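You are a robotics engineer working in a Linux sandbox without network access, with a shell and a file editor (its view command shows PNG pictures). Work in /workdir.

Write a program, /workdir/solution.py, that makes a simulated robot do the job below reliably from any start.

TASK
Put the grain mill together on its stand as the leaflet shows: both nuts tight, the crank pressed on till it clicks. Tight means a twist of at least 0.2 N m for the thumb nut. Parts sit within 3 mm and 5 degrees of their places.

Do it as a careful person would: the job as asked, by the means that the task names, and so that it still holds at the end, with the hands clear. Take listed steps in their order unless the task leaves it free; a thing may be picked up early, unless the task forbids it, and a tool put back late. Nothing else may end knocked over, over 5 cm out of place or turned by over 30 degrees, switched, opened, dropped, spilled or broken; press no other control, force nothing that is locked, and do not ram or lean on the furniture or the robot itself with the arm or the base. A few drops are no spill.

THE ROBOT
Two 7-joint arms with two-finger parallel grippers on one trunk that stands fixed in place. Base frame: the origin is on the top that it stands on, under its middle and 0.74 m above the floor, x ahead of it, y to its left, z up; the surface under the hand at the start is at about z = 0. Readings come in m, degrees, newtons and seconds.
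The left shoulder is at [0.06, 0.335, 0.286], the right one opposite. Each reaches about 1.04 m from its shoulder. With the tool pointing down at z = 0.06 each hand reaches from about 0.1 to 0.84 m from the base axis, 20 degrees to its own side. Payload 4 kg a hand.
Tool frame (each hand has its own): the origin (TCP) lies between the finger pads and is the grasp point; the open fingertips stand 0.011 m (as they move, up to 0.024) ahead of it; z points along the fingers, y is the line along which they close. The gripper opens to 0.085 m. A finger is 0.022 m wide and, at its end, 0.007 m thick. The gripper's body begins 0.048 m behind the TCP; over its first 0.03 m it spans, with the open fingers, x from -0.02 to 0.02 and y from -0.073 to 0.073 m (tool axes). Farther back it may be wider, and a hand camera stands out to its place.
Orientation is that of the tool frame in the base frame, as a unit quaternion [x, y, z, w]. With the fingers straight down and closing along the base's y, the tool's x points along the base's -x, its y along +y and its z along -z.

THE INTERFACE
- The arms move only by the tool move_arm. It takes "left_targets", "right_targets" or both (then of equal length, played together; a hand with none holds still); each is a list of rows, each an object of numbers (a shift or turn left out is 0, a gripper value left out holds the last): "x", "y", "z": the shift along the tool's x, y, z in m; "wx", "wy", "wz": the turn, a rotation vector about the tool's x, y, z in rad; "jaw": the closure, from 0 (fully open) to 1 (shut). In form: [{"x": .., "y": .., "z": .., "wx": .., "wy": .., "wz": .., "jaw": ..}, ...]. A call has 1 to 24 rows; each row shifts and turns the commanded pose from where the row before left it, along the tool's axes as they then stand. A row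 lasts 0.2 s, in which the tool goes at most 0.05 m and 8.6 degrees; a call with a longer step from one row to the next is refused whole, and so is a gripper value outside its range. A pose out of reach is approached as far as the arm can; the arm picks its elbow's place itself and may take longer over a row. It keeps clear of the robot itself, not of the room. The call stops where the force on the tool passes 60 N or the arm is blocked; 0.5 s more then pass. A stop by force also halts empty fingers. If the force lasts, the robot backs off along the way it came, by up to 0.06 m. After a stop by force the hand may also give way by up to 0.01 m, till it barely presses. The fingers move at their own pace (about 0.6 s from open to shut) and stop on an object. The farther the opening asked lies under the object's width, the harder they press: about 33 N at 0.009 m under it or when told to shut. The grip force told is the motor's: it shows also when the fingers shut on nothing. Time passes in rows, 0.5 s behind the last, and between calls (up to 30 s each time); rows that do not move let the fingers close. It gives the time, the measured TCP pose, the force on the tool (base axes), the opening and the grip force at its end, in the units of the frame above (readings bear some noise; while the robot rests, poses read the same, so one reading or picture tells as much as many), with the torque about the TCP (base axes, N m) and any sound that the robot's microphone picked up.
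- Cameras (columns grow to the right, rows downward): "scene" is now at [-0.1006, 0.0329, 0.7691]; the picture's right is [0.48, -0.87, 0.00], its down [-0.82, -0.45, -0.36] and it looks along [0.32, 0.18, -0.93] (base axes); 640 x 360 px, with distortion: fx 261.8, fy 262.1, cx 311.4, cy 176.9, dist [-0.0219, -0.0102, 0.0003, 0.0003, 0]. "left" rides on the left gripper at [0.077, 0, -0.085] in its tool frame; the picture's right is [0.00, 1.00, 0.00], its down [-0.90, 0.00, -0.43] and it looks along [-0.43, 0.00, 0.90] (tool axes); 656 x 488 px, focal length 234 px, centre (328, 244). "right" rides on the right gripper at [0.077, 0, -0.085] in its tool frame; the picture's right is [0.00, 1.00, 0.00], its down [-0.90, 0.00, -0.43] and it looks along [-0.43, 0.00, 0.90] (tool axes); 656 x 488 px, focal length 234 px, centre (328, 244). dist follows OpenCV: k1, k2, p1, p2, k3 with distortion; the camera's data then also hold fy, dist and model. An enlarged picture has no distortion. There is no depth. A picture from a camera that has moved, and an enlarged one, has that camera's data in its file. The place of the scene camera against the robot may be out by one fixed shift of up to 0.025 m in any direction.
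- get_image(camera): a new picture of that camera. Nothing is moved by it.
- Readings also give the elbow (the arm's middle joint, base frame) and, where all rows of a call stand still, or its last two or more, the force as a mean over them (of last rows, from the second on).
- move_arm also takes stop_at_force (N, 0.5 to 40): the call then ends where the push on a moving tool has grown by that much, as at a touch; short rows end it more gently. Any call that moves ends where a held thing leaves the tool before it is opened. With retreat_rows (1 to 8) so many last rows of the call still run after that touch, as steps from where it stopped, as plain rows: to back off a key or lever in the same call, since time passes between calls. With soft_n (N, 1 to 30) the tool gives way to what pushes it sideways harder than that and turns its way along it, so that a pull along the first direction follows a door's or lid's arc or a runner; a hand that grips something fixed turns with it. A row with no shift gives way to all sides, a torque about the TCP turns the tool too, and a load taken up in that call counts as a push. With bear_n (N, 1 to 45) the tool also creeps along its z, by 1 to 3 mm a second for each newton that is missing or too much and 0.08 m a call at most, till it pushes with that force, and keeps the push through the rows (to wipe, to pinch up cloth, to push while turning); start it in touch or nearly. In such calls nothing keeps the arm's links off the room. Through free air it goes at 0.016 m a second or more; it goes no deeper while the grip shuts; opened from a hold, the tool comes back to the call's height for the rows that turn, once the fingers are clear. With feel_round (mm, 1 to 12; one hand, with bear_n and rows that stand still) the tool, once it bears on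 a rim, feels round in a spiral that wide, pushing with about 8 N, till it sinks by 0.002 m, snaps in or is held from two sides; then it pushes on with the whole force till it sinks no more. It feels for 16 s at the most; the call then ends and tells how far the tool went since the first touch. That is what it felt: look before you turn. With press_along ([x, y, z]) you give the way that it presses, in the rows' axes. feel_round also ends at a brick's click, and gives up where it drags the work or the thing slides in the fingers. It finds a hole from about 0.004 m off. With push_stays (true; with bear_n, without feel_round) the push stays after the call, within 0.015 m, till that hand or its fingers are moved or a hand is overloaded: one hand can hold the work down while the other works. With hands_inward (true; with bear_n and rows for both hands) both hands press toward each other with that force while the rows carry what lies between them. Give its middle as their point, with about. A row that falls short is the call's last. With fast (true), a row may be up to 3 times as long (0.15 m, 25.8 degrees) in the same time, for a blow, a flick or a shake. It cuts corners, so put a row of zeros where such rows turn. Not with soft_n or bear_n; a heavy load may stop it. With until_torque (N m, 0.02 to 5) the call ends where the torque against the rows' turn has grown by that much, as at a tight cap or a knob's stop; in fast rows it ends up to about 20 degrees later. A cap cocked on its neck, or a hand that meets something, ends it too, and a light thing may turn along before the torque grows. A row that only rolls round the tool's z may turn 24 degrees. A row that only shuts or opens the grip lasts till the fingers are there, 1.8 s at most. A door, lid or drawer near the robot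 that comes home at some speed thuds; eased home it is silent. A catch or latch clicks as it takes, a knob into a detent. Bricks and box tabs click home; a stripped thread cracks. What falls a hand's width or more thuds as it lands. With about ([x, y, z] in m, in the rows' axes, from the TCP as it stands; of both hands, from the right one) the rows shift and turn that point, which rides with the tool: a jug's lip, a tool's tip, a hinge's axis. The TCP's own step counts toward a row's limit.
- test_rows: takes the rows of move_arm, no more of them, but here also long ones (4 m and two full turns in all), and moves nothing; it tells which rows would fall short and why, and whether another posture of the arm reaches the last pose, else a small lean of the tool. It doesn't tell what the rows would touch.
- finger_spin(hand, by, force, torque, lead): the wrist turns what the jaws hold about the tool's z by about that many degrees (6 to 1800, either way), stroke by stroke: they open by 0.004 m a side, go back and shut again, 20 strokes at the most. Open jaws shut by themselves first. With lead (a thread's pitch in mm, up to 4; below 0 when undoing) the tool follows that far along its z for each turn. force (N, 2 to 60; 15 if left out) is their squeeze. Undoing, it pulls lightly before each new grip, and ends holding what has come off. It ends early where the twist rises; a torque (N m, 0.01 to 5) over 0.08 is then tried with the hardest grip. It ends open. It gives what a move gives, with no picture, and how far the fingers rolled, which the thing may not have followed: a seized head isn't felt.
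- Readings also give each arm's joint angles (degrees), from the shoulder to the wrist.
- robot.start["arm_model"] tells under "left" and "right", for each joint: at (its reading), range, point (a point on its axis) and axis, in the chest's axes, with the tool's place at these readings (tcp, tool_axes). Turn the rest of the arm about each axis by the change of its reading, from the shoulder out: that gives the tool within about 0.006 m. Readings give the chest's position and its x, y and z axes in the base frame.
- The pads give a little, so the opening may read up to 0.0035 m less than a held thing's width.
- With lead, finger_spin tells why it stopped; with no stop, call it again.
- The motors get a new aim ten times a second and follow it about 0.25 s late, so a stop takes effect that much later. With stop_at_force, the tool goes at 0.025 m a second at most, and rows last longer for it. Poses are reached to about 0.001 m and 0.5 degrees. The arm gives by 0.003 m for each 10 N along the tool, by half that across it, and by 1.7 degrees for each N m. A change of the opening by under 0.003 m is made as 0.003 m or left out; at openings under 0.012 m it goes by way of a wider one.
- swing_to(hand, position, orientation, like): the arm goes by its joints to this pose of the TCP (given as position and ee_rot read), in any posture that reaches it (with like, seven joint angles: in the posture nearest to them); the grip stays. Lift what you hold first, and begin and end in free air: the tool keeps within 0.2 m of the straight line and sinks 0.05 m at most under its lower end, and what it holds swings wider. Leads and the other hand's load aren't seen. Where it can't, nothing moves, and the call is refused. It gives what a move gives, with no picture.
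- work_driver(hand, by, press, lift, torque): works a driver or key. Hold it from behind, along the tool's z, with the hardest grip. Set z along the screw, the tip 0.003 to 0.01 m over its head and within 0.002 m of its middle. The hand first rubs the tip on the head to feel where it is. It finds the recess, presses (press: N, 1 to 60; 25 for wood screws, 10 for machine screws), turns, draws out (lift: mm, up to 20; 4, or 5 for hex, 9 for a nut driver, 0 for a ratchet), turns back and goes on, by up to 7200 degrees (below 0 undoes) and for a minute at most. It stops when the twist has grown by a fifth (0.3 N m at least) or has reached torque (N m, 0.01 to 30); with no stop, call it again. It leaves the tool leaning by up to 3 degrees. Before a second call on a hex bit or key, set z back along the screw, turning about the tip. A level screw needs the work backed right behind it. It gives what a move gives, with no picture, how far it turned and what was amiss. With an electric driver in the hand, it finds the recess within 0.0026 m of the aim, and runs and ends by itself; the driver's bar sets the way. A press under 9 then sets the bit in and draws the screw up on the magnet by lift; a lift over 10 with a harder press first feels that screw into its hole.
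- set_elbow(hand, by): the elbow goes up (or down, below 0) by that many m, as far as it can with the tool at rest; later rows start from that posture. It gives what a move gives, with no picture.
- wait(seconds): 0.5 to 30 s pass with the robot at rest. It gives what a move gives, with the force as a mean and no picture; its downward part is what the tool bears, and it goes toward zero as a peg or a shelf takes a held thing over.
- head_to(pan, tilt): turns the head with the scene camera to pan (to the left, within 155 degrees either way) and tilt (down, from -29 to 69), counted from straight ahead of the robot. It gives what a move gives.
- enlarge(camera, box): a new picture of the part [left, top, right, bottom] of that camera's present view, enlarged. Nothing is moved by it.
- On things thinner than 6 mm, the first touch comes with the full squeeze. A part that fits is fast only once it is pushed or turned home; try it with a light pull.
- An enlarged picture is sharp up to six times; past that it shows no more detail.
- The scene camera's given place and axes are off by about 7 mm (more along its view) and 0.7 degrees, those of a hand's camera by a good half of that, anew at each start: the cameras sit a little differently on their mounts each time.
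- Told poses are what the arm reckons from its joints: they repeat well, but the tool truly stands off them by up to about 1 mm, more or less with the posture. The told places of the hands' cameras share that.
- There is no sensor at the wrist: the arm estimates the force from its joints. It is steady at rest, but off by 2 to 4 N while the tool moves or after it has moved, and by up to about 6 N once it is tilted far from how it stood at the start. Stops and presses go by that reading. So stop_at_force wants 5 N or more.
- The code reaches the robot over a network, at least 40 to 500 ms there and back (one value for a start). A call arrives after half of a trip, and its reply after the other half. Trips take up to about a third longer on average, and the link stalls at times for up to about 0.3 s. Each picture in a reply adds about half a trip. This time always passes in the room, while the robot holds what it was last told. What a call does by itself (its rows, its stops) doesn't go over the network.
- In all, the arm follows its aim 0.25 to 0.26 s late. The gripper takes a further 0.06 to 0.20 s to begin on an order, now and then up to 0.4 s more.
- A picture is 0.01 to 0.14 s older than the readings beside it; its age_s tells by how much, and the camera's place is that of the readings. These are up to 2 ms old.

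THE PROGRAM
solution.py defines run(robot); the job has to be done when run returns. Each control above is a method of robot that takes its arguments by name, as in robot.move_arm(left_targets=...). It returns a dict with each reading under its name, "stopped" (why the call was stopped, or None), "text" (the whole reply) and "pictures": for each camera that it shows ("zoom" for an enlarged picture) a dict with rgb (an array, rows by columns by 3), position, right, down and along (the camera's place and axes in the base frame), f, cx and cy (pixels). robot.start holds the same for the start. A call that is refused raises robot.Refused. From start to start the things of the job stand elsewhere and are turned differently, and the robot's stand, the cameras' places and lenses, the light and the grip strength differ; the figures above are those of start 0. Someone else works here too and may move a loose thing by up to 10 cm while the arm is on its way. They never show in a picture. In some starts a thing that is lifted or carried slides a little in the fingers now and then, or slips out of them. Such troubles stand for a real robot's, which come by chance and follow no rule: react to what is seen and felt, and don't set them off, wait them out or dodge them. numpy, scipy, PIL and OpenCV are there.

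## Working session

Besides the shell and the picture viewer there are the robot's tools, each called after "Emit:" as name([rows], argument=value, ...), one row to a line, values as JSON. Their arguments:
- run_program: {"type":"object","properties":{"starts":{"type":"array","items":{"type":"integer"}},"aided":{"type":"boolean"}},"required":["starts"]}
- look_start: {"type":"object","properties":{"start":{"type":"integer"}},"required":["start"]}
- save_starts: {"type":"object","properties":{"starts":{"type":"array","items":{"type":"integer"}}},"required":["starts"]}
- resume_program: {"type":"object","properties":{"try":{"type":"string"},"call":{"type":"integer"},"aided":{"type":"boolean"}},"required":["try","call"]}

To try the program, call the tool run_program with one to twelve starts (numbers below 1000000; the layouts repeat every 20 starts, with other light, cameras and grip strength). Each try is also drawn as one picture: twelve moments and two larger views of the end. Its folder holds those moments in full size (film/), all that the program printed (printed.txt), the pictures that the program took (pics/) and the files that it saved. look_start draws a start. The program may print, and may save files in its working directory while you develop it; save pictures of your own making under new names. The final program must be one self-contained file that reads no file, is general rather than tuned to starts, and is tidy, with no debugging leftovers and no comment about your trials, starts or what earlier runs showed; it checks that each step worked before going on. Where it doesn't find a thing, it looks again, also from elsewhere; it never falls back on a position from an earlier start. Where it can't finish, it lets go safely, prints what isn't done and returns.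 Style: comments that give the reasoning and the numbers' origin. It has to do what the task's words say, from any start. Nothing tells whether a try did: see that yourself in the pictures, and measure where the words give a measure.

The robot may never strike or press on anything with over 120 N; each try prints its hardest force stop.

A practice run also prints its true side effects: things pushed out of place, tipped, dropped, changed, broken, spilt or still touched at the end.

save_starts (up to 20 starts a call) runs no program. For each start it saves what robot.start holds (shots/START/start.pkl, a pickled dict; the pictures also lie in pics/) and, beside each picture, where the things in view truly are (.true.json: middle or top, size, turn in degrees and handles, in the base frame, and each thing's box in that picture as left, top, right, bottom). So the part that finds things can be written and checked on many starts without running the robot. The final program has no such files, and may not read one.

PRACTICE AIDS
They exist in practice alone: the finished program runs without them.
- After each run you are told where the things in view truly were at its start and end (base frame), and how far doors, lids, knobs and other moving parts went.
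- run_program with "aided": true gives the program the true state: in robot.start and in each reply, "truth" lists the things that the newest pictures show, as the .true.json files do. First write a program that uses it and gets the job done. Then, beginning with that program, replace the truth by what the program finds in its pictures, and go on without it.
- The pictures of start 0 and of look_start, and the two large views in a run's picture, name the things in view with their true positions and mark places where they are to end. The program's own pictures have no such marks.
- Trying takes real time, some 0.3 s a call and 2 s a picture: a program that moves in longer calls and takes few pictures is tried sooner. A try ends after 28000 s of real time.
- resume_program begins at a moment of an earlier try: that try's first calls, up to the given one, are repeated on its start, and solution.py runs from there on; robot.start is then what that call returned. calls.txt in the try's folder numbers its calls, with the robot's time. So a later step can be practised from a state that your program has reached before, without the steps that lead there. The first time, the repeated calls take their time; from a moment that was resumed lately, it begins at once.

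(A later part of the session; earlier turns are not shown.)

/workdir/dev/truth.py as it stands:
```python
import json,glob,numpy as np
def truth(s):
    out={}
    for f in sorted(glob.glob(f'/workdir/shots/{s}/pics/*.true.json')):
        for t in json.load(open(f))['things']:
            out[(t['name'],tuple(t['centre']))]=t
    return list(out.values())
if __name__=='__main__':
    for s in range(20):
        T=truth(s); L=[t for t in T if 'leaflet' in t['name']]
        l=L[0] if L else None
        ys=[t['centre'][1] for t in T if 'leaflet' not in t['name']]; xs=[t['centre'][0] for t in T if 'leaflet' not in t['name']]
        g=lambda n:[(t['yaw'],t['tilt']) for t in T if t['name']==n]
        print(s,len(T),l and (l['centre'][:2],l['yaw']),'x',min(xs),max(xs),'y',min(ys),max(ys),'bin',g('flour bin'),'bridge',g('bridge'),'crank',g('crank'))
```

```bash
cd /workdir && cat src/70_job.py; cat dev/hook.py; cat dev/build.sh
```

```text
# ----------------------------------------------------------------------------------------------
# The job
# ----------------------------------------------------------------------------------------------

# From this height the cameras cover the bench in two rows of pictures. The box is the half of the
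# view that looks most nearly straight down.
SURVEY_HEIGHT, SURVEY_BOX = 0.36, (164, 20, 492, 264)
SURVEY_PLACES = [(0.48, 0.11), (0.26, 0.11), (0.26, 0.35), (0.48, 0.35), (0.48, 0.59), (0.26, 0.59)]
TOUCH = 9.0         # N; the force reading is off by up to 4 N while the tool moves
THE_STAND = Rest(STAND, period=360)


class Job:
    def __init__(self, robot):
        self.robot = robot
        self.arms = [Arm(robot, "left"), Arm(robot, "right")]
        self.bench = Bench(self.arms)

    # ---- getting about

    def rise(self, arm, height):
        if arm.aim[2, 3] < height - MM:
            arm.move(shift(z=height - arm.aim[2, 3]) @ arm.aim)

    def park(self, arm):
        x, y = SURVEY_PLACES[-1]
        home = shift(x, y * arm.side, SURVEY_HEIGHT) @ DOWN
        if apart(arm.aim, home)[0] > 0.01:
            self.rise(arm, CEILING + 0.025)
            arm.swing(home)

    def fly(self, arm, T, posture=None):
        """Swing one arm to a high pose, with the other out of its way."""
        for other in self.arms:
            if other is not arm:
                self.park(other)
        self.rise(arm, CEILING + 0.025)
        return arm.swing(T, posture)

    def go_over(self, arm, stations):
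        """Swing to over the first station that the robot does reach."""
        for station in stations[:3]:
            if self.fly(arm, station.above, station.posture) and arm.reaches(station.T):
                return station
            self.check_grip(arm)
            self.bench.barred.append((arm, station.T))
        raise Mishap(f"the {arm.name} arm doesn't get there")

    # ---- finding things

    def sweep(self, arm, places):
        """Pictures of the bench from over each (x, y) place that the arm reaches."""
        arm.jaw(FULL_OPENING)
        return [arm.enlarged(SURVEY_BOX) for x, y in places if self.fly(arm, shift(x, y, SURVEY_HEIGHT) @ DOWN)]

    def survey(self):
        """Find the stand, set the cameras by it, and find the parts and whatever else stands about."""
        bench, views = self.bench, {}
        for arm, places in zip(self.arms, (SURVEY_PLACES, SURVEY_PLACES[::-1])):
            views[arm] = self.sweep(arm, [(x, y * arm.side) for x, y in places])
            # The near row shows mostly bare bench.
            arm.white = np.median(np.vstack([v.rgb[::4, ::4].reshape(-1, 3) for v in views[arm] if v.eye[0] < 0.3]), axis=0)
            for view in views[arm]:
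                view.bench = arm.white
        overview = [v for arm in self.arms for v in views[arm]]
        found = THE_STAND.find(overview, np.array([0.35, 0.0]), count=3)
        if not found or found[0][0] < 0.3:
            raise Mishap("the stand isn't in sight")
        stand = found[0][1]
        for arm in self.arms[::-1]:
            views[arm] = views[arm] + self.circle(arm, stand)
        bench.stand = calibrate(views, stand)
        # Big parts first: they are the surest, and their places are then ruled out for the small ones.
        spindle = bench.part("spindle")
        for part in sorted(bench.parts + [bench.holder], key=lambda p: -p.shape.size.prod()):
            if part is not spindle:
                self.identify(part, overview, bench.stand[:3, 3], part.rests[1:] if part.name == "crank" else part.rests[:1])
        bench.relief = map_relief(overview, bench.things() + [(ROBOT, np.eye(4))])

    def circle(self, arm, stand):
        """Views of the stand with the hand turned three ways, from as near as the arm gets."""
        views, shoulder = [], arm.chain.points[0, :2]
        for yaw in (0, 120, 240):
            for share in (1, 0.9, 0.8, 0.7):
                place = shoulder + share * (apply(stand, (-0.02, 0, 0))[:2] - shoulder)
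                if self.fly(arm, shift(*place, 0.29) @ turn("z", yaw) @ DOWN):
                    views.append(arm.look_at(STAND, stand, 12 * MM))
                    break
        return views

    def identify(self, part, views, near, rests):
        """Take the best likeness of a part in the views as its place. Tells whether there is one."""
        bench = self.bench
        others = bench.things(part)
        taken = [(apply(T, shape.middle), shape.size[:2].min() / 2) for shape, T in others]

        def merit(score, T):
            # The parts lie together, and a place that has failed a close look counts less each time.
            place = apply(T, part.shape.middle)
            return score / (1 + (np.linalg.norm(place - near) / 0.9) ** 2) * 0.6 ** sum(np.linalg.norm(place - p) < 8 * MM for p in part.not_at)

        found = [(merit(score, T), T, rest) for rest in rests for score, T in rest.find(views, near, others, taken) if score > 0.35]
        if found:
            _, part.T, part.rest = max(found, key=lambda f: f[0])
            if part is bench.holder:
                bench.part("spindle").T = part.T @ IN_HOLDER
        return bool(found)

    def search(self, part):
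        """Look for a part round where it was last, and then all over the bench."""
        bench = self.bench
        near = bench.stand[:3, 3] if part.T is None else apply(part.T, part.shape.middle)
        x, y = np.clip(near[0] + 0.06, 0.26, 0.48), near[1]
        part.T, views = None, []
        rounds = [[(x, y - 0.06), (x, y + 0.06)], [(x, y * side) for side in (1, -1) for x, y in SURVEY_PLACES]]
        for places in rounds:
            for place in places:
                views += self.sweep(self.arms[0 if place[1] > 0 else 1], [place])
            if self.identify(part, views, near, part.rests):
                footprint = np.zeros(BENCH.shape, np.float32)
                stamp(footprint, BENCH, part.shape, part.T)
                bench.relief[grown(footprint, 4) > 0] = 0
                return
        raise Mishap(f"the {part} isn't in sight")

    def spot(self, arm, part, reach):
        """Look at a part that should lie within `reach` of where it was seen, and correct its pose."""
        bench = self.bench
        thing = bench.holder if part.name == "spindle" else part
        view = arm.look_at(thing.shape, thing.T, reach)
        others = [t for t in bench.things(part, part.T[:3, 3]) if t[1] is not thing.T]
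        T, score = thing.rest.judge(view, thing.T, reach, others, spin=2)
        if score < 0.25:
            thing.not_at.append(apply(thing.T, thing.shape.middle))
            self.rise(arm, CEILING + 0.025)
            self.search(thing)
            raise Mishap(f"the {part} wasn't where it had been seen")
        thing.T = T
        if thing is not part:
            part.T = fit([view], SPINDLE, T @ IN_HOLDER, (0.5 * MM, 0.5 * MM, 0.2 * MM, 1.5, 1.5, 0), 4 * MM, [(HOLDER, T)], T @ IN_HOLDER)[0]

    # ---- handling parts

    def take(self, part, plan):
        arm, hold = plan.arm, plan.hold
        station = self.go_over(arm, plan.picks)
        arm.jaw(hold.width + 2 * GAP)
        planned = part.T
        grip = inv(planned) @ station.T
        # Look from high up and again from close by: the part may be moved while the arm is on its way.
        over = apply(planned, part.shape.hull)[:, 2].max() + 15 * MM - apply(station.T, hand_points(hold.width))[:, 2].min()
        for reach, lift in ((15 * MM, over), (6 * MM, 0)):
            self.spot(arm, part, reach)
            if np.greater(apart(part.T, planned), (6 * MM, 5)).any():
                raise Mishap(f"the {part} has moved")
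            if lift:
                stopped = arm.move(shift(z=station.above[2, 3] - station.T[2, 3]) @ part.T @ grip, shift(z=lift) @ part.T @ grip)
            else:
                stopped = arm.move_exactly(shift(z=over - 10 * MM) @ part.T @ grip) or arm.move(part.T @ grip, pace=4 * MM, stop_at_force=TOUCH)
            if stopped:
                raise Mishap(f"the hand met something on its way to the {part}")
        arm.jaw(0)
        if not hold.fits(arm.opening):
            closed_to = arm.opening
            arm.jaw(hold.width + 2 * GAP)
            raise Mishap(f"the jaws closed to {closed_to / MM:.0f} mm on the {part}")
        arm.load, arm.hold, arm.held = part, hold, inv(plan.grip)
        arm.pads = inv(plan.grip) @ inv(part.rest.T) @ hold.frame
        part.T = None
        arm.move(shift(z=25 * MM) @ arm.aim, pace=6 * MM)
        self.check_grip(arm)
        self.rise(arm, station.above[2, 3])
        self.check_grip(arm)

    def check_grip(self, arm):
        part = arm.load
        if part and not arm.hold.fits(arm.opening):
            part.T, arm.load = arm.T @ arm.held, None
            self.search(part)
            raise Mishap(f"the {part} slipped out")

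    def gauge(self, arm):
        """Measure how the part sits in the hand. The pads leave it free to slide and turn between them."""
        part = arm.load
        arm.rest()
        T = arm.T @ arm.held
        view = arm.look_at(part.shape, T, 5 * MM)
        spin = 1 if part.rest.period else 0
        turned, better = fit([view], part.shape, T, (2 * MM, 0.5 * MM, 2 * MM, 0, 5, spin), 4 * MM, frame=arm.T @ arm.pads)
        T, agreement = fit([view], part.shape, T, (2 * MM, 0.5 * MM, 2 * MM, 0, 0, spin), 4 * MM, frame=arm.T @ arm.pads)
        arm.held = inv(arm.T) @ (turned if apart(turned, T)[1] > 4 and better > agreement + 0.05 else T)
        return agreement

    def let_go(self, arm, height):
        part = arm.load
        part.T, arm.load = arm.T @ arm.held, None
        arm.jaw(arm.opening + 2 * RELEASE_GAP)
        arm.move(shift(z=25 * MM) @ arm.aim, pace=8 * MM)
        self.rise(arm, height)

    def set_down(self, part, plan, rest):
        arm = plan.arm
        station = self.go_over(arm, plan.places)
        goal = station.T @ inv(plan.grip)
        arm.move(shift(z=25 * MM) @ station.T)
        self.check_grip(arm)
        self.gauge(arm)
        arm.move(shift(z=8 * MM) @ goal @ inv(arm.held), pace=10 * MM)
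        arm.move(shift(z=-MM) @ goal @ inv(arm.held), pace=2 * MM, stop_at_force=TOUCH)
        self.let_go(arm, station.above[2, 3])
        part.T, part.rest = goal, rest

    def sight_stand(self, arm, part):
        """The stand's pose as this camera sees it from here. The arm's own small errors then drop out,
        since the part in the hand is measured from the same place."""
        bench = self.bench
        view = arm.look(apply(bench.stand, STAND.solids[1].hull()), 8 * MM)
        others = [(p.shape, p.T) for p in bench.parts if p.mounted] + ([(part.shape, arm.T @ arm.held)] if arm.load else [])
        frame = bench.stand @ shift(z=DECK * MM)
        return fit([view], STAND, bench.stand, (MM, MM, 0.5 * MM, 0, 0, 0.2), 2.5 * MM, others, frame)[0]

    def sight_guide(self, arm, part, stand):
        """How far the top of the spindle, or of the posts, lies from over the part's seat."""
        bench = self.bench
        others = [(p.shape, p.T) for p in bench.parts if p.mounted and p.name != "spindle"] + [(part.shape, arm.T @ arm.held)]
        if part.guide == "spindle":
            # The spindle leans as far as the play in its bush allows.
            shape, T, freedom = SPINDLE, stand @ bench.part("spindle").seat, (0.5 * MM, 0.5 * MM, 0.3 * MM, 1, 1, 0)
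            tops = np.array([[0, 0, SPINDLE.size[2]]])
        else:
            posts = [p for p in POSTS if p.T[1, 3] * part.seat[1, 3] >= 0]
            shape, T, freedom = Shape(*posts), stand, (MM, MM, 0.3 * MM, 0, 0, 0)
            tops = np.array([p.T[:3, 3] + POST_TOP * MM * UP for p in posts])
        view = arm.look(apply(T, tops), 14 * MM)
        seen = fit([view], shape, T, freedom, 4 * MM, others, T)[0]
        return (apply(seen, tops) - apply(T, tops)).mean(0) * (1, 1, 0)

    def bring(self, part, plan):
        """Carry a part to just over its mouth and line it up. Gives its seat as seen from there."""
        arm, bench = plan.arm, self.bench
        station = self.go_over(arm, plan.places)
        self.check_grip(arm)
        local = inv(bench.stand) @ station.T @ inv(plan.grip)
        depth = part.mouth - part.seat[2, 3]
        self.gauge(arm)
        # A guide would hide under the part, so the hand first waits a little farther from its camera.
        aside = np.zeros(3)
        if part.guide:
            aside = -unit(station.T[:3, 0] * (1, 1, 0)) * (part.shape.size[1] / 2 + 14 * MM)
        hover = shift(*aside + (depth + (28 if part.guide == "posts" else 10) * MM) * UP) @ bench.stand @ local @ inv(arm.held)
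        high = shift(z=max(0, 0.215 - (hover @ arm.held)[2, 3])) @ hover
        arm.move(high)
        if arm.move(hover, pace=5 * MM, stop_at_force=TOUCH):
            raise Mishap(f"the {part} met something on its way down")
        self.check_grip(arm)
        self.gauge(arm)
        stand = self.sight_stand(arm, part)
        seat = shift(*(stand[:3, 3] - bench.stand[:3, 3]) * (0, 0, -1)) @ stand @ local
        entry = shift(*depth * UP + (self.sight_guide(arm, part, stand) if part.guide else 0)) @ seat
        arm.move_exactly(shift(z=(arm.aim @ arm.held)[2, 3] - entry[2, 3]) @ entry @ inv(arm.held), shift(z=4 * MM) @ entry @ inv(arm.held), pace=10 * MM)
        return entry, seat, station

    def lower(self, arm, entry, seat):
        """Thread the part on and lower it till it touches. Gives how high over its seat it ends."""
        grip, depth = inv(arm.held), entry[2, 3] - seat[2, 3]
        legs = [(shift(z=-min(6 * MM, depth / 2)) @ entry, 2 * MM)]
        if depth > 30 * MM:
            legs += [(shift(z=depth / 2) @ seat, 5 * MM), (shift(z=5 * MM) @ seat, 5 * MM)]
        for T, pace in legs + [(shift(z=-3 * MM) @ seat, 2 * MM)]:
            if arm.move(T @ grip, pace=pace, stop_at_force=TOUCH):
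                break
        return (arm.T @ arm.held)[2, 3] - seat[2, 3]

    def press(self, arm, force, **how):
        """Push straight down with a force, for about two seconds."""
        down = arm.aim[:3, :3].T @ -UP
        arm.send([{}] * 10, bear_n=force, press_along=down.tolist(), **how)
        arm.aim = arm.T
        return arm.reply

    def put_on(self, part, plan):
        arm = plan.arm
        entry, seat, station = self.bring(part, plan)
        high = self.lower(arm, entry, seat)
        if high > 2 * MM:
            self.press(arm, 20, feel_round=3)
        self.let_go(arm, station.above[2, 3])
        part.T, part.mounted = seat, True

    def slide_in(self, part, plan):
        """The bin: carry it half into its slot, set it down, and push it home by its knob."""
        arm, bench = plan.arm, self.bench
        station = self.go_over(arm, plan.places)
        self.check_grip(arm)
        self.gauge(arm)
        arm.move(bench.stand @ shift(x=-0.095, z=0.09) @ inv(arm.held))
        arm.move(bench.stand @ shift(x=-0.095, z=0.02) @ inv(arm.held), pace=10 * MM)
        self.check_grip(arm)
        self.gauge(arm)
        seat = self.sight_stand(arm, part) @ part.seat
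        grip = inv(arm.held)
        arm.move_exactly(seat @ shift(x=-0.092, z=3 * MM) @ grip, pace=5 * MM)
        if arm.move(seat @ shift(x=HALF_IN, z=3 * MM) @ grip, pace=4 * MM, stop_at_force=TOUCH):
            raise Mishap("the bin caught in its slot")
        arm.move(seat @ shift(x=HALF_IN, z=-0.5 * MM) @ grip, pace=2 * MM, stop_at_force=TOUCH)
        self.let_go(arm, 0.12)
        push = seat @ shift(-59.6 * MM - PAD * MM, 0, 20 * MM + tip_ahead(0)) @ turn("z", 0 if arm.aim[0, 0] < 0 else 180) @ DOWN
        arm.jaw(0)
        arm.move(shift(x=HALF_IN - 10 * MM, z=0.06) @ push)
        arm.move(shift(x=HALF_IN - 10 * MM) @ push, pace=5 * MM, stop_at_force=TOUCH)
        arm.move(shift(x=-8 * MM) @ push, pace=4 * MM, stop_at_force=TOUCH)
        arm.move(shift(x=12 * MM) @ push, pace=1.5 * MM, stop_at_force=TOUCH)
        print("bin pushed to", (inv(push) @ arm.T)[:3, 3] / MM, bool(arm.reply["stopped"]))
        arm.move(shift(x=-8 * MM) @ arm.aim, shift(x=-8 * MM, z=0.05) @ arm.aim)
        part.T, part.mounted = bench.stand @ part.seat, True

    def screw_on(self, part, plan):
        arm = plan.arm
        entry, seat, station = self.bring(part, plan)
        self.lower(arm, entry, seat)
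        for _ in range(8):
            reply = arm.read(self.robot.finger_spin(hand=arm.name, by=1800, force=15, torque=0.35, lead=1.0))
            print((arm.T @ arm.held)[2, 3], reply["text"][:300], [k for k in reply if "left" not in k and "right" not in k])
            if reply["stopped"] or "tight" in reply["text"]:
                break
        arm.aim, arm.rested = arm.T, False
        self.let_go(arm, station.above[2, 3])
        part.T, part.mounted = seat, True

    def press_on(self, part, plan):
        arm = plan.arm
        entry, seat, station = self.bring(part, plan)
        self.lower(arm, entry, seat)
        print(self.press(arm, 45)["text"][:600])
        self.let_go(arm, station.above[2, 3])
        part.T, part.mounted = seat, True

    def mount(self, part):
        bench = self.bench
        seat = bench.stand @ part.seat @ shift(x=HALF_IN if part.name == "flour bin" else 0)
        how = {"bin": self.slide_in, "nut": self.screw_on, "crank": self.press_on}.get(part.name.split()[-1], self.put_on)
        for _ in range(6):
            try:
                if part.T is None:
                    self.search(part)
                plan, rest = bench.route(part, part.rests[0].alike(seat))
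                self.take(part, plan)
                if rest:
                    self.set_down(part, plan, rest)
                else:
                    return how(part, plan)
            except Mishap as mishap:
                print(f"Trying anew: {mishap}.")
                if any(arm.load for arm in self.arms):
                    raise
        raise Mishap(f"the {part} isn't on")


HALF_IN = -34 * MM


def run(robot):
    job = Job(robot)
    try:
        job.survey()
        for part in job.bench.parts:
            job.mount(part)
    except Mishap as mishap:
        print(f"Not done: {mishap}.")
    for arm in job.arms:
        job.park(arm)


# ======== development logging (not part of the solution) ========
import pickle, time
np.set_printoptions(precision=1, suppress=True, linewidth=200)
_LOG = open('dev.txt', 'w'); _N = [0]; _CLOCK = [0.0]; _CALLS = [0]
def _say(*a):
    print(f'[{_CALLS[0]:3d} {_CLOCK[0]:5.0f}]', *a, file=_LOG, flush=True)
def _d(A, B):
    """B against A: shift of the origin in mm, turn in degrees, base axes"""
    return f'{(B[:3,3]-A[:3,3])/MM} {np.degrees(log_rot(B[:3,:3]@A[:3,:3].T))}'
def _dump(tag, view, shape, T0, T, others, **kw):
    _N[0] += 1
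    pic = dict(view.picture); pic['rgb'] = cv2.imencode('.jpg', view.rgb, [1, 95])[1]
    nm = lambda s: next((k for k, v in globals().items() if v is s and k.isupper()), None)
    pickle.dump(dict(tag=tag, pic=pic, camT=view.T, bench=view.bench, shape=nm(shape), T0=T0, T=T, others=[(nm(s), P) for s, P in others if nm(s)],
                     tool=view.covers[0][1] if view.covers else None, opening=_W[0], **kw), open(f'v{_N[0]:03d}.pkl', 'wb'))
    return f'v{_N[0]:03d}'
_IN = []; _W = [0]; _Q = [0]; _TRUTH = [[]]
def _wrap(cls, name, before=None, after=None):
    f = getattr(cls, name)
    def g(self, *a, **k):
        _IN.append(name)
        try:
            if before: before(self, *a, **k)
            r = f(self, *a, **k)
            if after: after(self, r, *a, **k)
            return r
        except Mishap as e:
            if name in ('take', 'set_down', 'put_on', 'slide_in', 'screw_on', 'press_on', 'route'): _say('MISHAP in', name, e)
            raise
        finally: _IN.pop()
    setattr(cls, name, g)
_NAMES = {'flour bin': BIN, 'bush': BUSH, 'spindle': SPINDLE, 'spacer': SPACER, 'cone burr': CONE, 'burr housing': HOUSING, 'ring burr': RING_BURR, 'hopper': HOPPER,
          'bridge': BRIDGE, 'setting ring': SETTING_RING, 'thumb nut': NUT, 'crank': CRANK}
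def _true(shape, T):
    m = apply(T, shape.middle + (0.01 * np.eye(3)[0] if shape is BIN else 0) * 0)
    c = [t for t in _TRUTH[0] if _NAMES.get(t['name']) is shape]
    if not c: return ''
    t = min(c, key=lambda t: np.linalg.norm(m - t['centre']))
    return f" err {(m - t['centre']) / MM} lean {lean(T):.1f} true {t['tilt']} yaw {t['yaw']:.0f}"
_fit = fit
def fit(views, shape, T, freedom, reach, others=(), frame=None):
    r = _fit(views, shape, T, freedom, reach, others, frame)
    if _IN and 'identify' not in _IN and 'survey' not in _IN and _IN[-1] != 'judge':
        _say('   fit', _IN[-1], _d(T, r[0]), f'{r[1]:.2f}', _dump(_IN[-1], views[0], shape, T, r[0], others, score=r[1], freedom=freedom, reach=reach, frame=frame), _true(shape, r[0]))
    return r
def _judged(self, r, view, T, reach, others=(), spin=0):
    if 'identify' not in _IN and 'survey' not in _IN:
        _say('   judge', _d(T, r[0]), f'{r[1]:.2f}', _dump('judge', view, self.shape, T, r[0], others, score=r[1], reach=reach), _true(self.shape, r[0]))
_wrap(Rest, 'judge', None, _judged)
def _read(self, r, reply):
    _CLOCK[0] = reply.get('clock', _CLOCK[0]); _W[0] = self.opening
    if reply.get('stopped') or 'sound' in reply['text'].lower() or 'heard' in reply['text'].lower():
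        _say('   stop:', str(reply.get('stopped'))[:75], '| F', self.force, 'z %.1f' % (self.T[2, 3] / MM), {k: v for k, v in reply.items() if not k.startswith(('left', 'right', 'chest', 'head', 'pictures', 'text', 'clock', 'stopped', 'arm_model'))})
_wrap(Arm, 'read', None, _read)
for _n in ('spot', 'gauge', 'sight_stand', 'sight_guide', 'set_down', 'put_on', 'slide_in', 'screw_on', 'press_on', 'inspect'):
    if hasattr(Job, _n): _wrap(Job, _n)
def _moved(self, r, *goals, **how):
    if 'lower' in _IN or 'slide_in' == _IN[-2:][0] and 'stop_at_force' in how: _say('     moved: off goal', (self.T[:3, 3] - goals[-1][:3, 3]) / MM, 'F', self.force, 'STOP' if r else '')
_wrap(Arm, 'move', None, _moved)
import base64, zlib
_RESUME = None
def _mounting(job, p):
    _say('==', p); b = job.bench
    st = dict(job.robot.start); st['pictures'] = {n: dict(st['pictures'][n], rgb=np.zeros((488, 656, 3), np.uint8)) for n in ('left', 'right')}
    state = dict(start=st, arms=[(a.mount, a.white, a.aim) for a in job.arms], stand=b.stand, relief=b.relief.astype(np.float16), calls=_CALLS[0],
                 parts=[(q.T, q.rests.index(q.rest), q.mounted) for q in b.parts + [b.holder]])
    open(f'state{_CALLS[0]}.bin', 'wb').write(zlib.compress(pickle.dumps(state)))
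_wrap(Job, 'mount', _mounting)
_mount, _survey = Job.mount, Job.survey
def _mount2(job, p):
    if not p.mounted: return _mount(job, p)
def _survey2(job):
    if not _RESUME: return _survey(job)
    s, b = _RESUME, job.bench
    for a, (m, w, aim) in zip(job.arms, s['arms']):
        a.read(job.robot._r.start); a.mount, a.white, a.aim = m, w, aim
    b.stand, b.relief = s['stand'], s['relief'].astype(np.float32); _CALLS[0] = s['calls']
    for q, (T, r, m) in zip(b.parts + [b.holder], s['parts']): q.T, q.rest, q.mounted = T, q.rests[r], m
Job.mount, Job.survey = _mount2, _survey2
_wrap(Job, 'search', lambda s, p, *a, **k: _say(' search', p))
_wrap(Job, 'take', None, lambda s, r, p, plan: _say(' taken, opening %.1f' % (plan.arm.opening / MM)))
_wrap(Job, 'lower', None, lambda s, r, *a, **k: _say(' lowered to %.1f' % (r / MM)))
_wrap(Job, 'press', None, lambda s, r, arm, *a, **k: _say(' pressed', a, k, 'z %.1f' % (arm.T[2, 3] / MM), arm.force))
_wrap(Job, 'identify', None, lambda s, r, p, *a, **k: _say(' identify', p, r and (apply(p.T, p.shape.middle) / MM, p.rests.index(p.rest))))
_wrap(Job, 'survey', None, lambda s, r: _say('stand', s.bench.stand[:3, 3] / MM, '%.2f' % heading(s.bench.stand[:, 0]), [_d(np.eye(4), a.mount) for a in s.arms]))
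_wrap(Bench, 'route', None, lambda s, r, p, *a: _say(' route', r[0].arm.name, 'tilt %.0f' % lean(r[0].hold.T @ DOWN), 'pick %.1f place %.1f' % (r[0].picks[0].cost, r[0].places[0].cost), 'via spot' if r[1] else ''))
_wrap(Arm, 'swing', None, lambda s, r, T, *a: r or _say('   no swing', s.name, T[:3, 3] / MM))
_wrap(Arm, 'reaches', None, lambda s, r, T: r or _say('   no reach', s.name, T[:3, 3] / MM))
class _Counter:
    def __init__(s, r): s._r = r
    def __getattr__(s, n):
        f = getattr(s._r, n)
        if n == 'start' and _RESUME: return _RESUME['start']
        if n in ('start', 'Refused'): return f
        def g(**k):
            try: r = f(**k)
            except s._r.Refused as e:
                _say('   REFUSED', n, str(e)[:400], {a: np.round(v, 3).tolist() for a, v in k.items() if a in ('like', 'position', 'orientation')}, _Q[0]); raise
            if r.get('truth'): _TRUTH[0] = r['truth'] if isinstance(r['truth'], list) else r['truth']['things']
            _CALLS[0] += 1; _Q[0] = [r.get(h + '_joint angles') for h in ('left', 'right')]
            return r
        return g
_run = run
def run(robot):
    _run(_Counter(robot))
#!/bin/bash
cd /workdir; cat src/*.py $([ "$1" = clean ] || echo dev/hook.py) $2 > solution.py; python3 -m py_compile solution.py && rm -rf __pycache__
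```

```bash
cd /workdir && ls dev pics runs start0/pics | head -120; cat dev/dd.py dev/recal.py dev/ed.py; ls runs/016*/ ; ls runs/016*/* | head -40
```

```text
dev:
ba0.py
base.py
build.sh
data.py
dd.py
dumps.py
dv.py
e1.py
e2.py
e3.py
e4.py
e5.py
e6.py
e7.py
e8.py
ed.py
hook.py
kinds.py
m_finger.py
m_parts.py
m_stand.py
mont.py
recal.py
resume.sh
show2.py
show_survey.py
t_find.py
t_holds.py
t_lay.py
t_leaf.py
t_plan.py
t_relief.py
truth.py

pics:

runs:
002_start0
003_start0
004_start0
005_start0
006_start0
007_start0
008_start0
008_start1
008_start2
008_start3
008_start4
008_start5
008_start6
008_start7
008_start8
008_start9
009_start10
009_start11
009_start12
009_start13
009_start14
009_start15
009_start16
009_start17
009_start18
009_start19
010_start0
011_start0
012_start0
013_start0
014_start0
014_start1
014_start2
015_start0
016_start0
016_start2
016_start3
016_start4
016_start5
016_start6

start0/pics:
000_left.json
000_left.png
000_right.json
000_right.png
000_scene.json
000_scene.png
exec(open('/workdir/dev/dumps.py').read().split("if __name__")[0])
sys.path.insert(0,"/workdir/dev")
from truth import truth
NM={'BIN':'flour bin','BUSH':'bush','SPINDLE':'spindle','SPACER':'spacer','CONE':'cone burr','HOUSING':'burr housing','RING_BURR':'ring burr','HOPPER':'hopper','BRIDGE':'bridge','SETTING_RING':'setting ring','NUT':'thumb nut','CRANK':'crank'}
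def dumps(runs,tags,names=None):
    for run in runs:
        s=int(run.split('start')[1]); new=pickle.load(open(f'/tmp/mount{s}.pkl','rb')); st=pickle.load(open(f'/workdir/shots/{s}/start.pkl','rb'))
        old=pickle.loads(__import__('zlib').decompress(open(f'/workdir/runs/{run}/state58.bin','rb').read()))['arms']; last=None
        for f in sorted(glob.glob(f'/workdir/runs/{run}/v*.pkl')):
            d=pickle.load(open(f,'rb'))
            if d['tag'] not in tags or names and d['shape'] not in names: continue
            if last is not None and np.allclose(last,d['camT']): continue
            last=d['camT']; d=load(f,None); v=d['view']
            k=int(np.argmin([np.abs(inv(v.told)@v.T-o[0]).max() for o in old])); d['oldT']=v.T; v.T=v.told@new[k]; d['id']=f'{s}{"LR"[k]}{f[-7:-4]}'; d['start']=s
            yield d
RUNS=['016_start2','016_start3','016_start4','016_start5','016_start6','014_start0','014_start1']
exec(open('/workdir/dev/dv.py').read())
class R: pass
def recal(run):
    s=int(run.split('start')[1]); r=R(); r.start=pickle.load(open(f'/workdir/shots/{s}/start.pkl','rb'))
    arms=[Arm(r,'left'),Arm(r,'right')]; S={}
    for a in arms:
        v=View(r.start['pictures'][a.name]); v.covers=[(fingers(a.opening),a.T)]; S[a]=[v]
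    P=sorted(glob.glob(f'/workdir/runs/{run}/pics/*zoom.png'))[:18]
    for i,p in enumerate(P):
        a=arms[0 if i<6 or i>=15 else 1]; v=View(loadpic(p)); v.covers=[(fingers(FULL_OPENING),v.told@inv(a.told_camera))]; S[a].append(v)
    stand=calibrate(S,shift(0.38,0.15 if s==2 else 0.05,0)); return arms,stand
if __name__=='__main__':
  for run in sys.argv[1:]:
    arms,stand=recal(run); pickle.dump([a.mount for a in arms],open(f'/tmp/mount{run.split("start")[1]}.pkl','wb'))
    print(run,(stand[:3,3]/MM).round(1),round(heading(stand[:,0]),2),[np.r_[a.mount[:3,3]/MM,np.degrees(log_rot(a.mount[:3,:3]))].round(1) for a in arms])
def ed(f,*pairs):
    p='/workdir/src/'+f if '/' not in f else '/workdir/'+f; s=open(p).read()
    for a,b in zip(pairs[::2],pairs[1::2]):
        if isinstance(a,tuple):
            i=s.index(a[0]); j=s.index(a[1],i) if a[1] else len(s); s=s[:i]+b+s[j:]
        else:
            assert s.count(a)==1,(s.count(a),a); s=s.replace(a,b)
    open(p,'w').write(s)
runs/016_start0/:
calls.txt
dev.txt
film
film.png
pics
printed.txt
solution.py

runs/016_start2/:
calls.txt
dev.txt
film
film.png
pics
printed.txt
solution.py
state132.bin
state165.bin
state202.bin
state239.bin
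state273.bin
state306.bin
state339.bin
state370.bin
state407.bin
state58.bin
state97.bin
v001.pkl
v002.pkl
v003.pkl
v004.pkl
v005.pkl
v006.pkl
v007.pkl
v008.pkl
v009.pkl
v010.pkl
v011.pkl
v012.pkl
v013.pkl
v014.pkl
v015.pkl
v016.pkl
v017.pkl
v018.pkl
v019.pkl
v020.pkl
v021.pkl
v022.pkl
v023.pkl
v024.pkl
v025.pkl
v026.pkl
v027.pkl
v028.pkl
v029.pkl
v030.pkl
v031.pkl
v032.pkl
v033.pkl
v034.pkl
v035.pkl
v036.pkl
v037.pkl
v038.pkl
v039.pkl
v040.pkl
v041.pkl
v042.pkl
v043.pkl
v044.pkl
v045.pkl
v046.pkl
v047.pkl
v048.pkl
v049.pkl
v050.pkl
v051.pkl
v052.pkl
v053.pkl
v054.pkl
v055.pkl
v056.pkl
v057.pkl
v058.pkl
v059.pkl
v060.pkl
v061.pkl
v062.pkl
v063.pkl
v064.pkl
v065.pkl
v066.pkl
v067.pkl
v068.pkl
v069.pkl
v070.pkl
v071.pkl
v072.pkl
v073.pkl
v074.pkl
v075.pkl
v076.pkl
v077.pkl
v078.pkl
v079.pkl
v080.pkl
v081.pkl
v082.pkl
v083.pkl
v084.pkl
v085.pkl
v086.pkl
v087.pkl
v088.pkl

runs/016_start3/:
calls.txt
dev.txt
film
film.png
pics
printed.txt
solution.py
state132.bin
state165.bin
state201.bin
state235.bin
state269.bin
state301.bin
state334.bin
state367.bin
state401.bin
state433.bin
state467.bin
state58.bin
state97.bin
v001.pkl
v002.pkl
v003.pkl
v004.pkl
v005.pkl
v006.pkl
v007.pkl
v008.pkl
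v009.pkl
v010.pkl
v011.pkl
v012.pkl
v013.pkl
v014.pkl
v015.pkl
v016.pkl
v017.pkl
v018.pkl
v019.pkl
v020.pkl
v021.pkl
v022.pkl
v023.pkl
v024.pkl
v025.pkl
v026.pkl
v027.pkl
v028.pkl
v029.pkl
v030.pkl
v031.pkl
v032.pkl
v033.pkl
v034.pkl
v035.pkl
v036.pkl
v037.pkl
v038.pkl
v039.pkl
v040.pkl
v041.pkl
v042.pkl
v043.pkl
v044.pkl
v045.pkl
v046.pkl
v047.pkl
v048.pkl
v049.pkl
v050.pkl
v051.pkl
v052.pkl
v053.pkl
v054.pkl
v055.pkl
v056.pkl
v057.pkl
v058.pkl
v059.pkl
v060.pkl
v061.pkl
v062.pkl
v063.pkl
v064.pkl
v065.pkl
v066.pkl
v067.pkl
v068.pkl
v069.pkl
v070.pkl
v071.pkl
v072.pkl
v073.pkl
v074.pkl
v075.pkl
v076.pkl
v077.pkl
v078.pkl
v079.pkl
v080.pkl
v081.pkl
v082.pkl
v083.pkl
v084.pkl
v085.pkl
v086.pkl
v087.pkl
v088.pkl
v089.pkl
v090.pkl
v091.pkl
v092.pkl
v093.pkl
v094.pkl
v095.pkl
v096.pkl
v097.pkl
v098.pkl
v099.pkl
v100.pkl
v101.pkl
v102.pkl
v103.pkl
v104.pkl

runs/016_start4/:
calls.txt
dev.txt
film
film.png
pics
printed.txt
solution.py
state58.bin
v001.pkl
v002.pkl
v003.pkl
v004.pkl
v005.pkl
v006.pkl
v007.pkl

runs/016_start5/:
calls.txt
dev.txt
film
film.png
pics
printed.txt
solution.py
state133.bin
state165.bin
state228.bin
state265.bin
state298.bin
state330.bin
state362.bin
state418.bin
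state58.bin
state97.bin
v001.pkl
v002.pkl
v003.pkl
v004.pkl
v005.pkl
v006.pkl
v007.pkl
v008.pkl
v009.pkl
v010.pkl
v011.pkl
v012.pkl
v013.pkl
v014.pkl
v015.pkl
v016.pkl
v017.pkl
v018.pkl
v019.pkl
v020.pkl
v021.pkl
v022.pkl
v023.pkl
v024.pkl
v025.pkl
v026.pkl
v027.pkl
v028.pkl
v029.pkl
v030.pkl
v031.pkl
v032.pkl
v033.pkl
v034.pkl
v035.pkl
v036.pkl
v037.pkl
v038.pkl
v039.pkl
v040.pkl
v041.pkl
v042.pkl
v043.pkl
v044.pkl
v045.pkl
v046.pkl
v047.pkl
v048.pkl
v049.pkl
v050.pkl
v051.pkl
v052.pkl
v053.pkl
v054.pkl
v055.pkl
v056.pkl
v057.pkl
v058.pkl
v059.pkl
v060.pkl
v061.pkl
v062.pkl
v063.pkl
v064.pkl
v065.pkl
v066.pkl
v067.pkl
v068.pkl
v069.pkl
v070.pkl
v071.pkl
v072.pkl
v073.pkl
v074.pkl

runs/016_start6/:
calls.txt
dev.txt
film
film.png
pics
printed.txt
solution.py
state133.bin
state167.bin
state201.bin
state235.bin
state269.bin
state58.bin
state97.bin
v001.pkl
v002.pkl
v003.pkl
v004.pkl
v005.pkl
v006.pkl
v007.pkl
v008.pkl
v009.pkl
v010.pkl
v011.pkl
v012.pkl
v013.pkl
v014.pkl
v015.pkl
v016.pkl
v017.pkl
v018.pkl
v019.pkl
v020.pkl
v021.pkl
v022.pkl
v023.pkl
v024.pkl
v025.pkl
v026.pkl
v027.pkl
v028.pkl
v029.pkl
v030.pkl
v031.pkl
v032.pkl
v033.pkl
v034.pkl
v035.pkl
v036.pkl
v037.pkl
v038.pkl
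v039.pkl
v040.pkl
v041.pkl
v042.pkl
v043.pkl
v044.pkl
v045.pkl
v046.pkl
v047.pkl
v048.pkl
v049.pkl
v050.pkl
v051.pkl
v052.pkl
v053.pkl
v054.pkl
v055.pkl
v056.pkl
v057.pkl
v058.pkl
runs/016_start0/calls.txt
runs/016_start0/dev.txt
runs/016_start0/film.png
runs/016_start0/printed.txt
runs/016_start0/solution.py
runs/016_start2/calls.txt
runs/016_start2/dev.txt
runs/016_start2/film.png
runs/016_start2/printed.txt
runs/016_start2/solution.py
runs/016_start2/state132.bin
runs/016_start2/state165.bin
runs/016_start2/state202.bin
runs/016_start2/state239.bin
runs/016_start2/state273.bin
runs/016_start2/state306.bin
runs/016_start2/state339.bin
runs/016_start2/state370.bin
runs/016_start2/state407.bin
runs/016_start2/state58.bin
runs/016_start2/state97.bin
runs/016_start2/v001.pkl
runs/016_start2/v002.pkl
runs/016_start2/v003.pkl
runs/016_start2/v004.pkl
runs/016_start2/v005.pkl
runs/016_start2/v006.pkl
runs/016_start2/v007.pkl
runs/016_start2/v008.pkl
runs/016_start2/v009.pkl
runs/016_start2/v010.pkl
runs/016_start2/v011.pkl
runs/016_start2/v012.pkl
runs/016_start2/v013.pkl
runs/016_start2/v014.pkl
runs/016_start2/v015.pkl
runs/016_start2/v016.pkl
runs/016_start2/v017.pkl
runs/016_start2/v018.pkl
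runs/016_start2/v019.pkl
```

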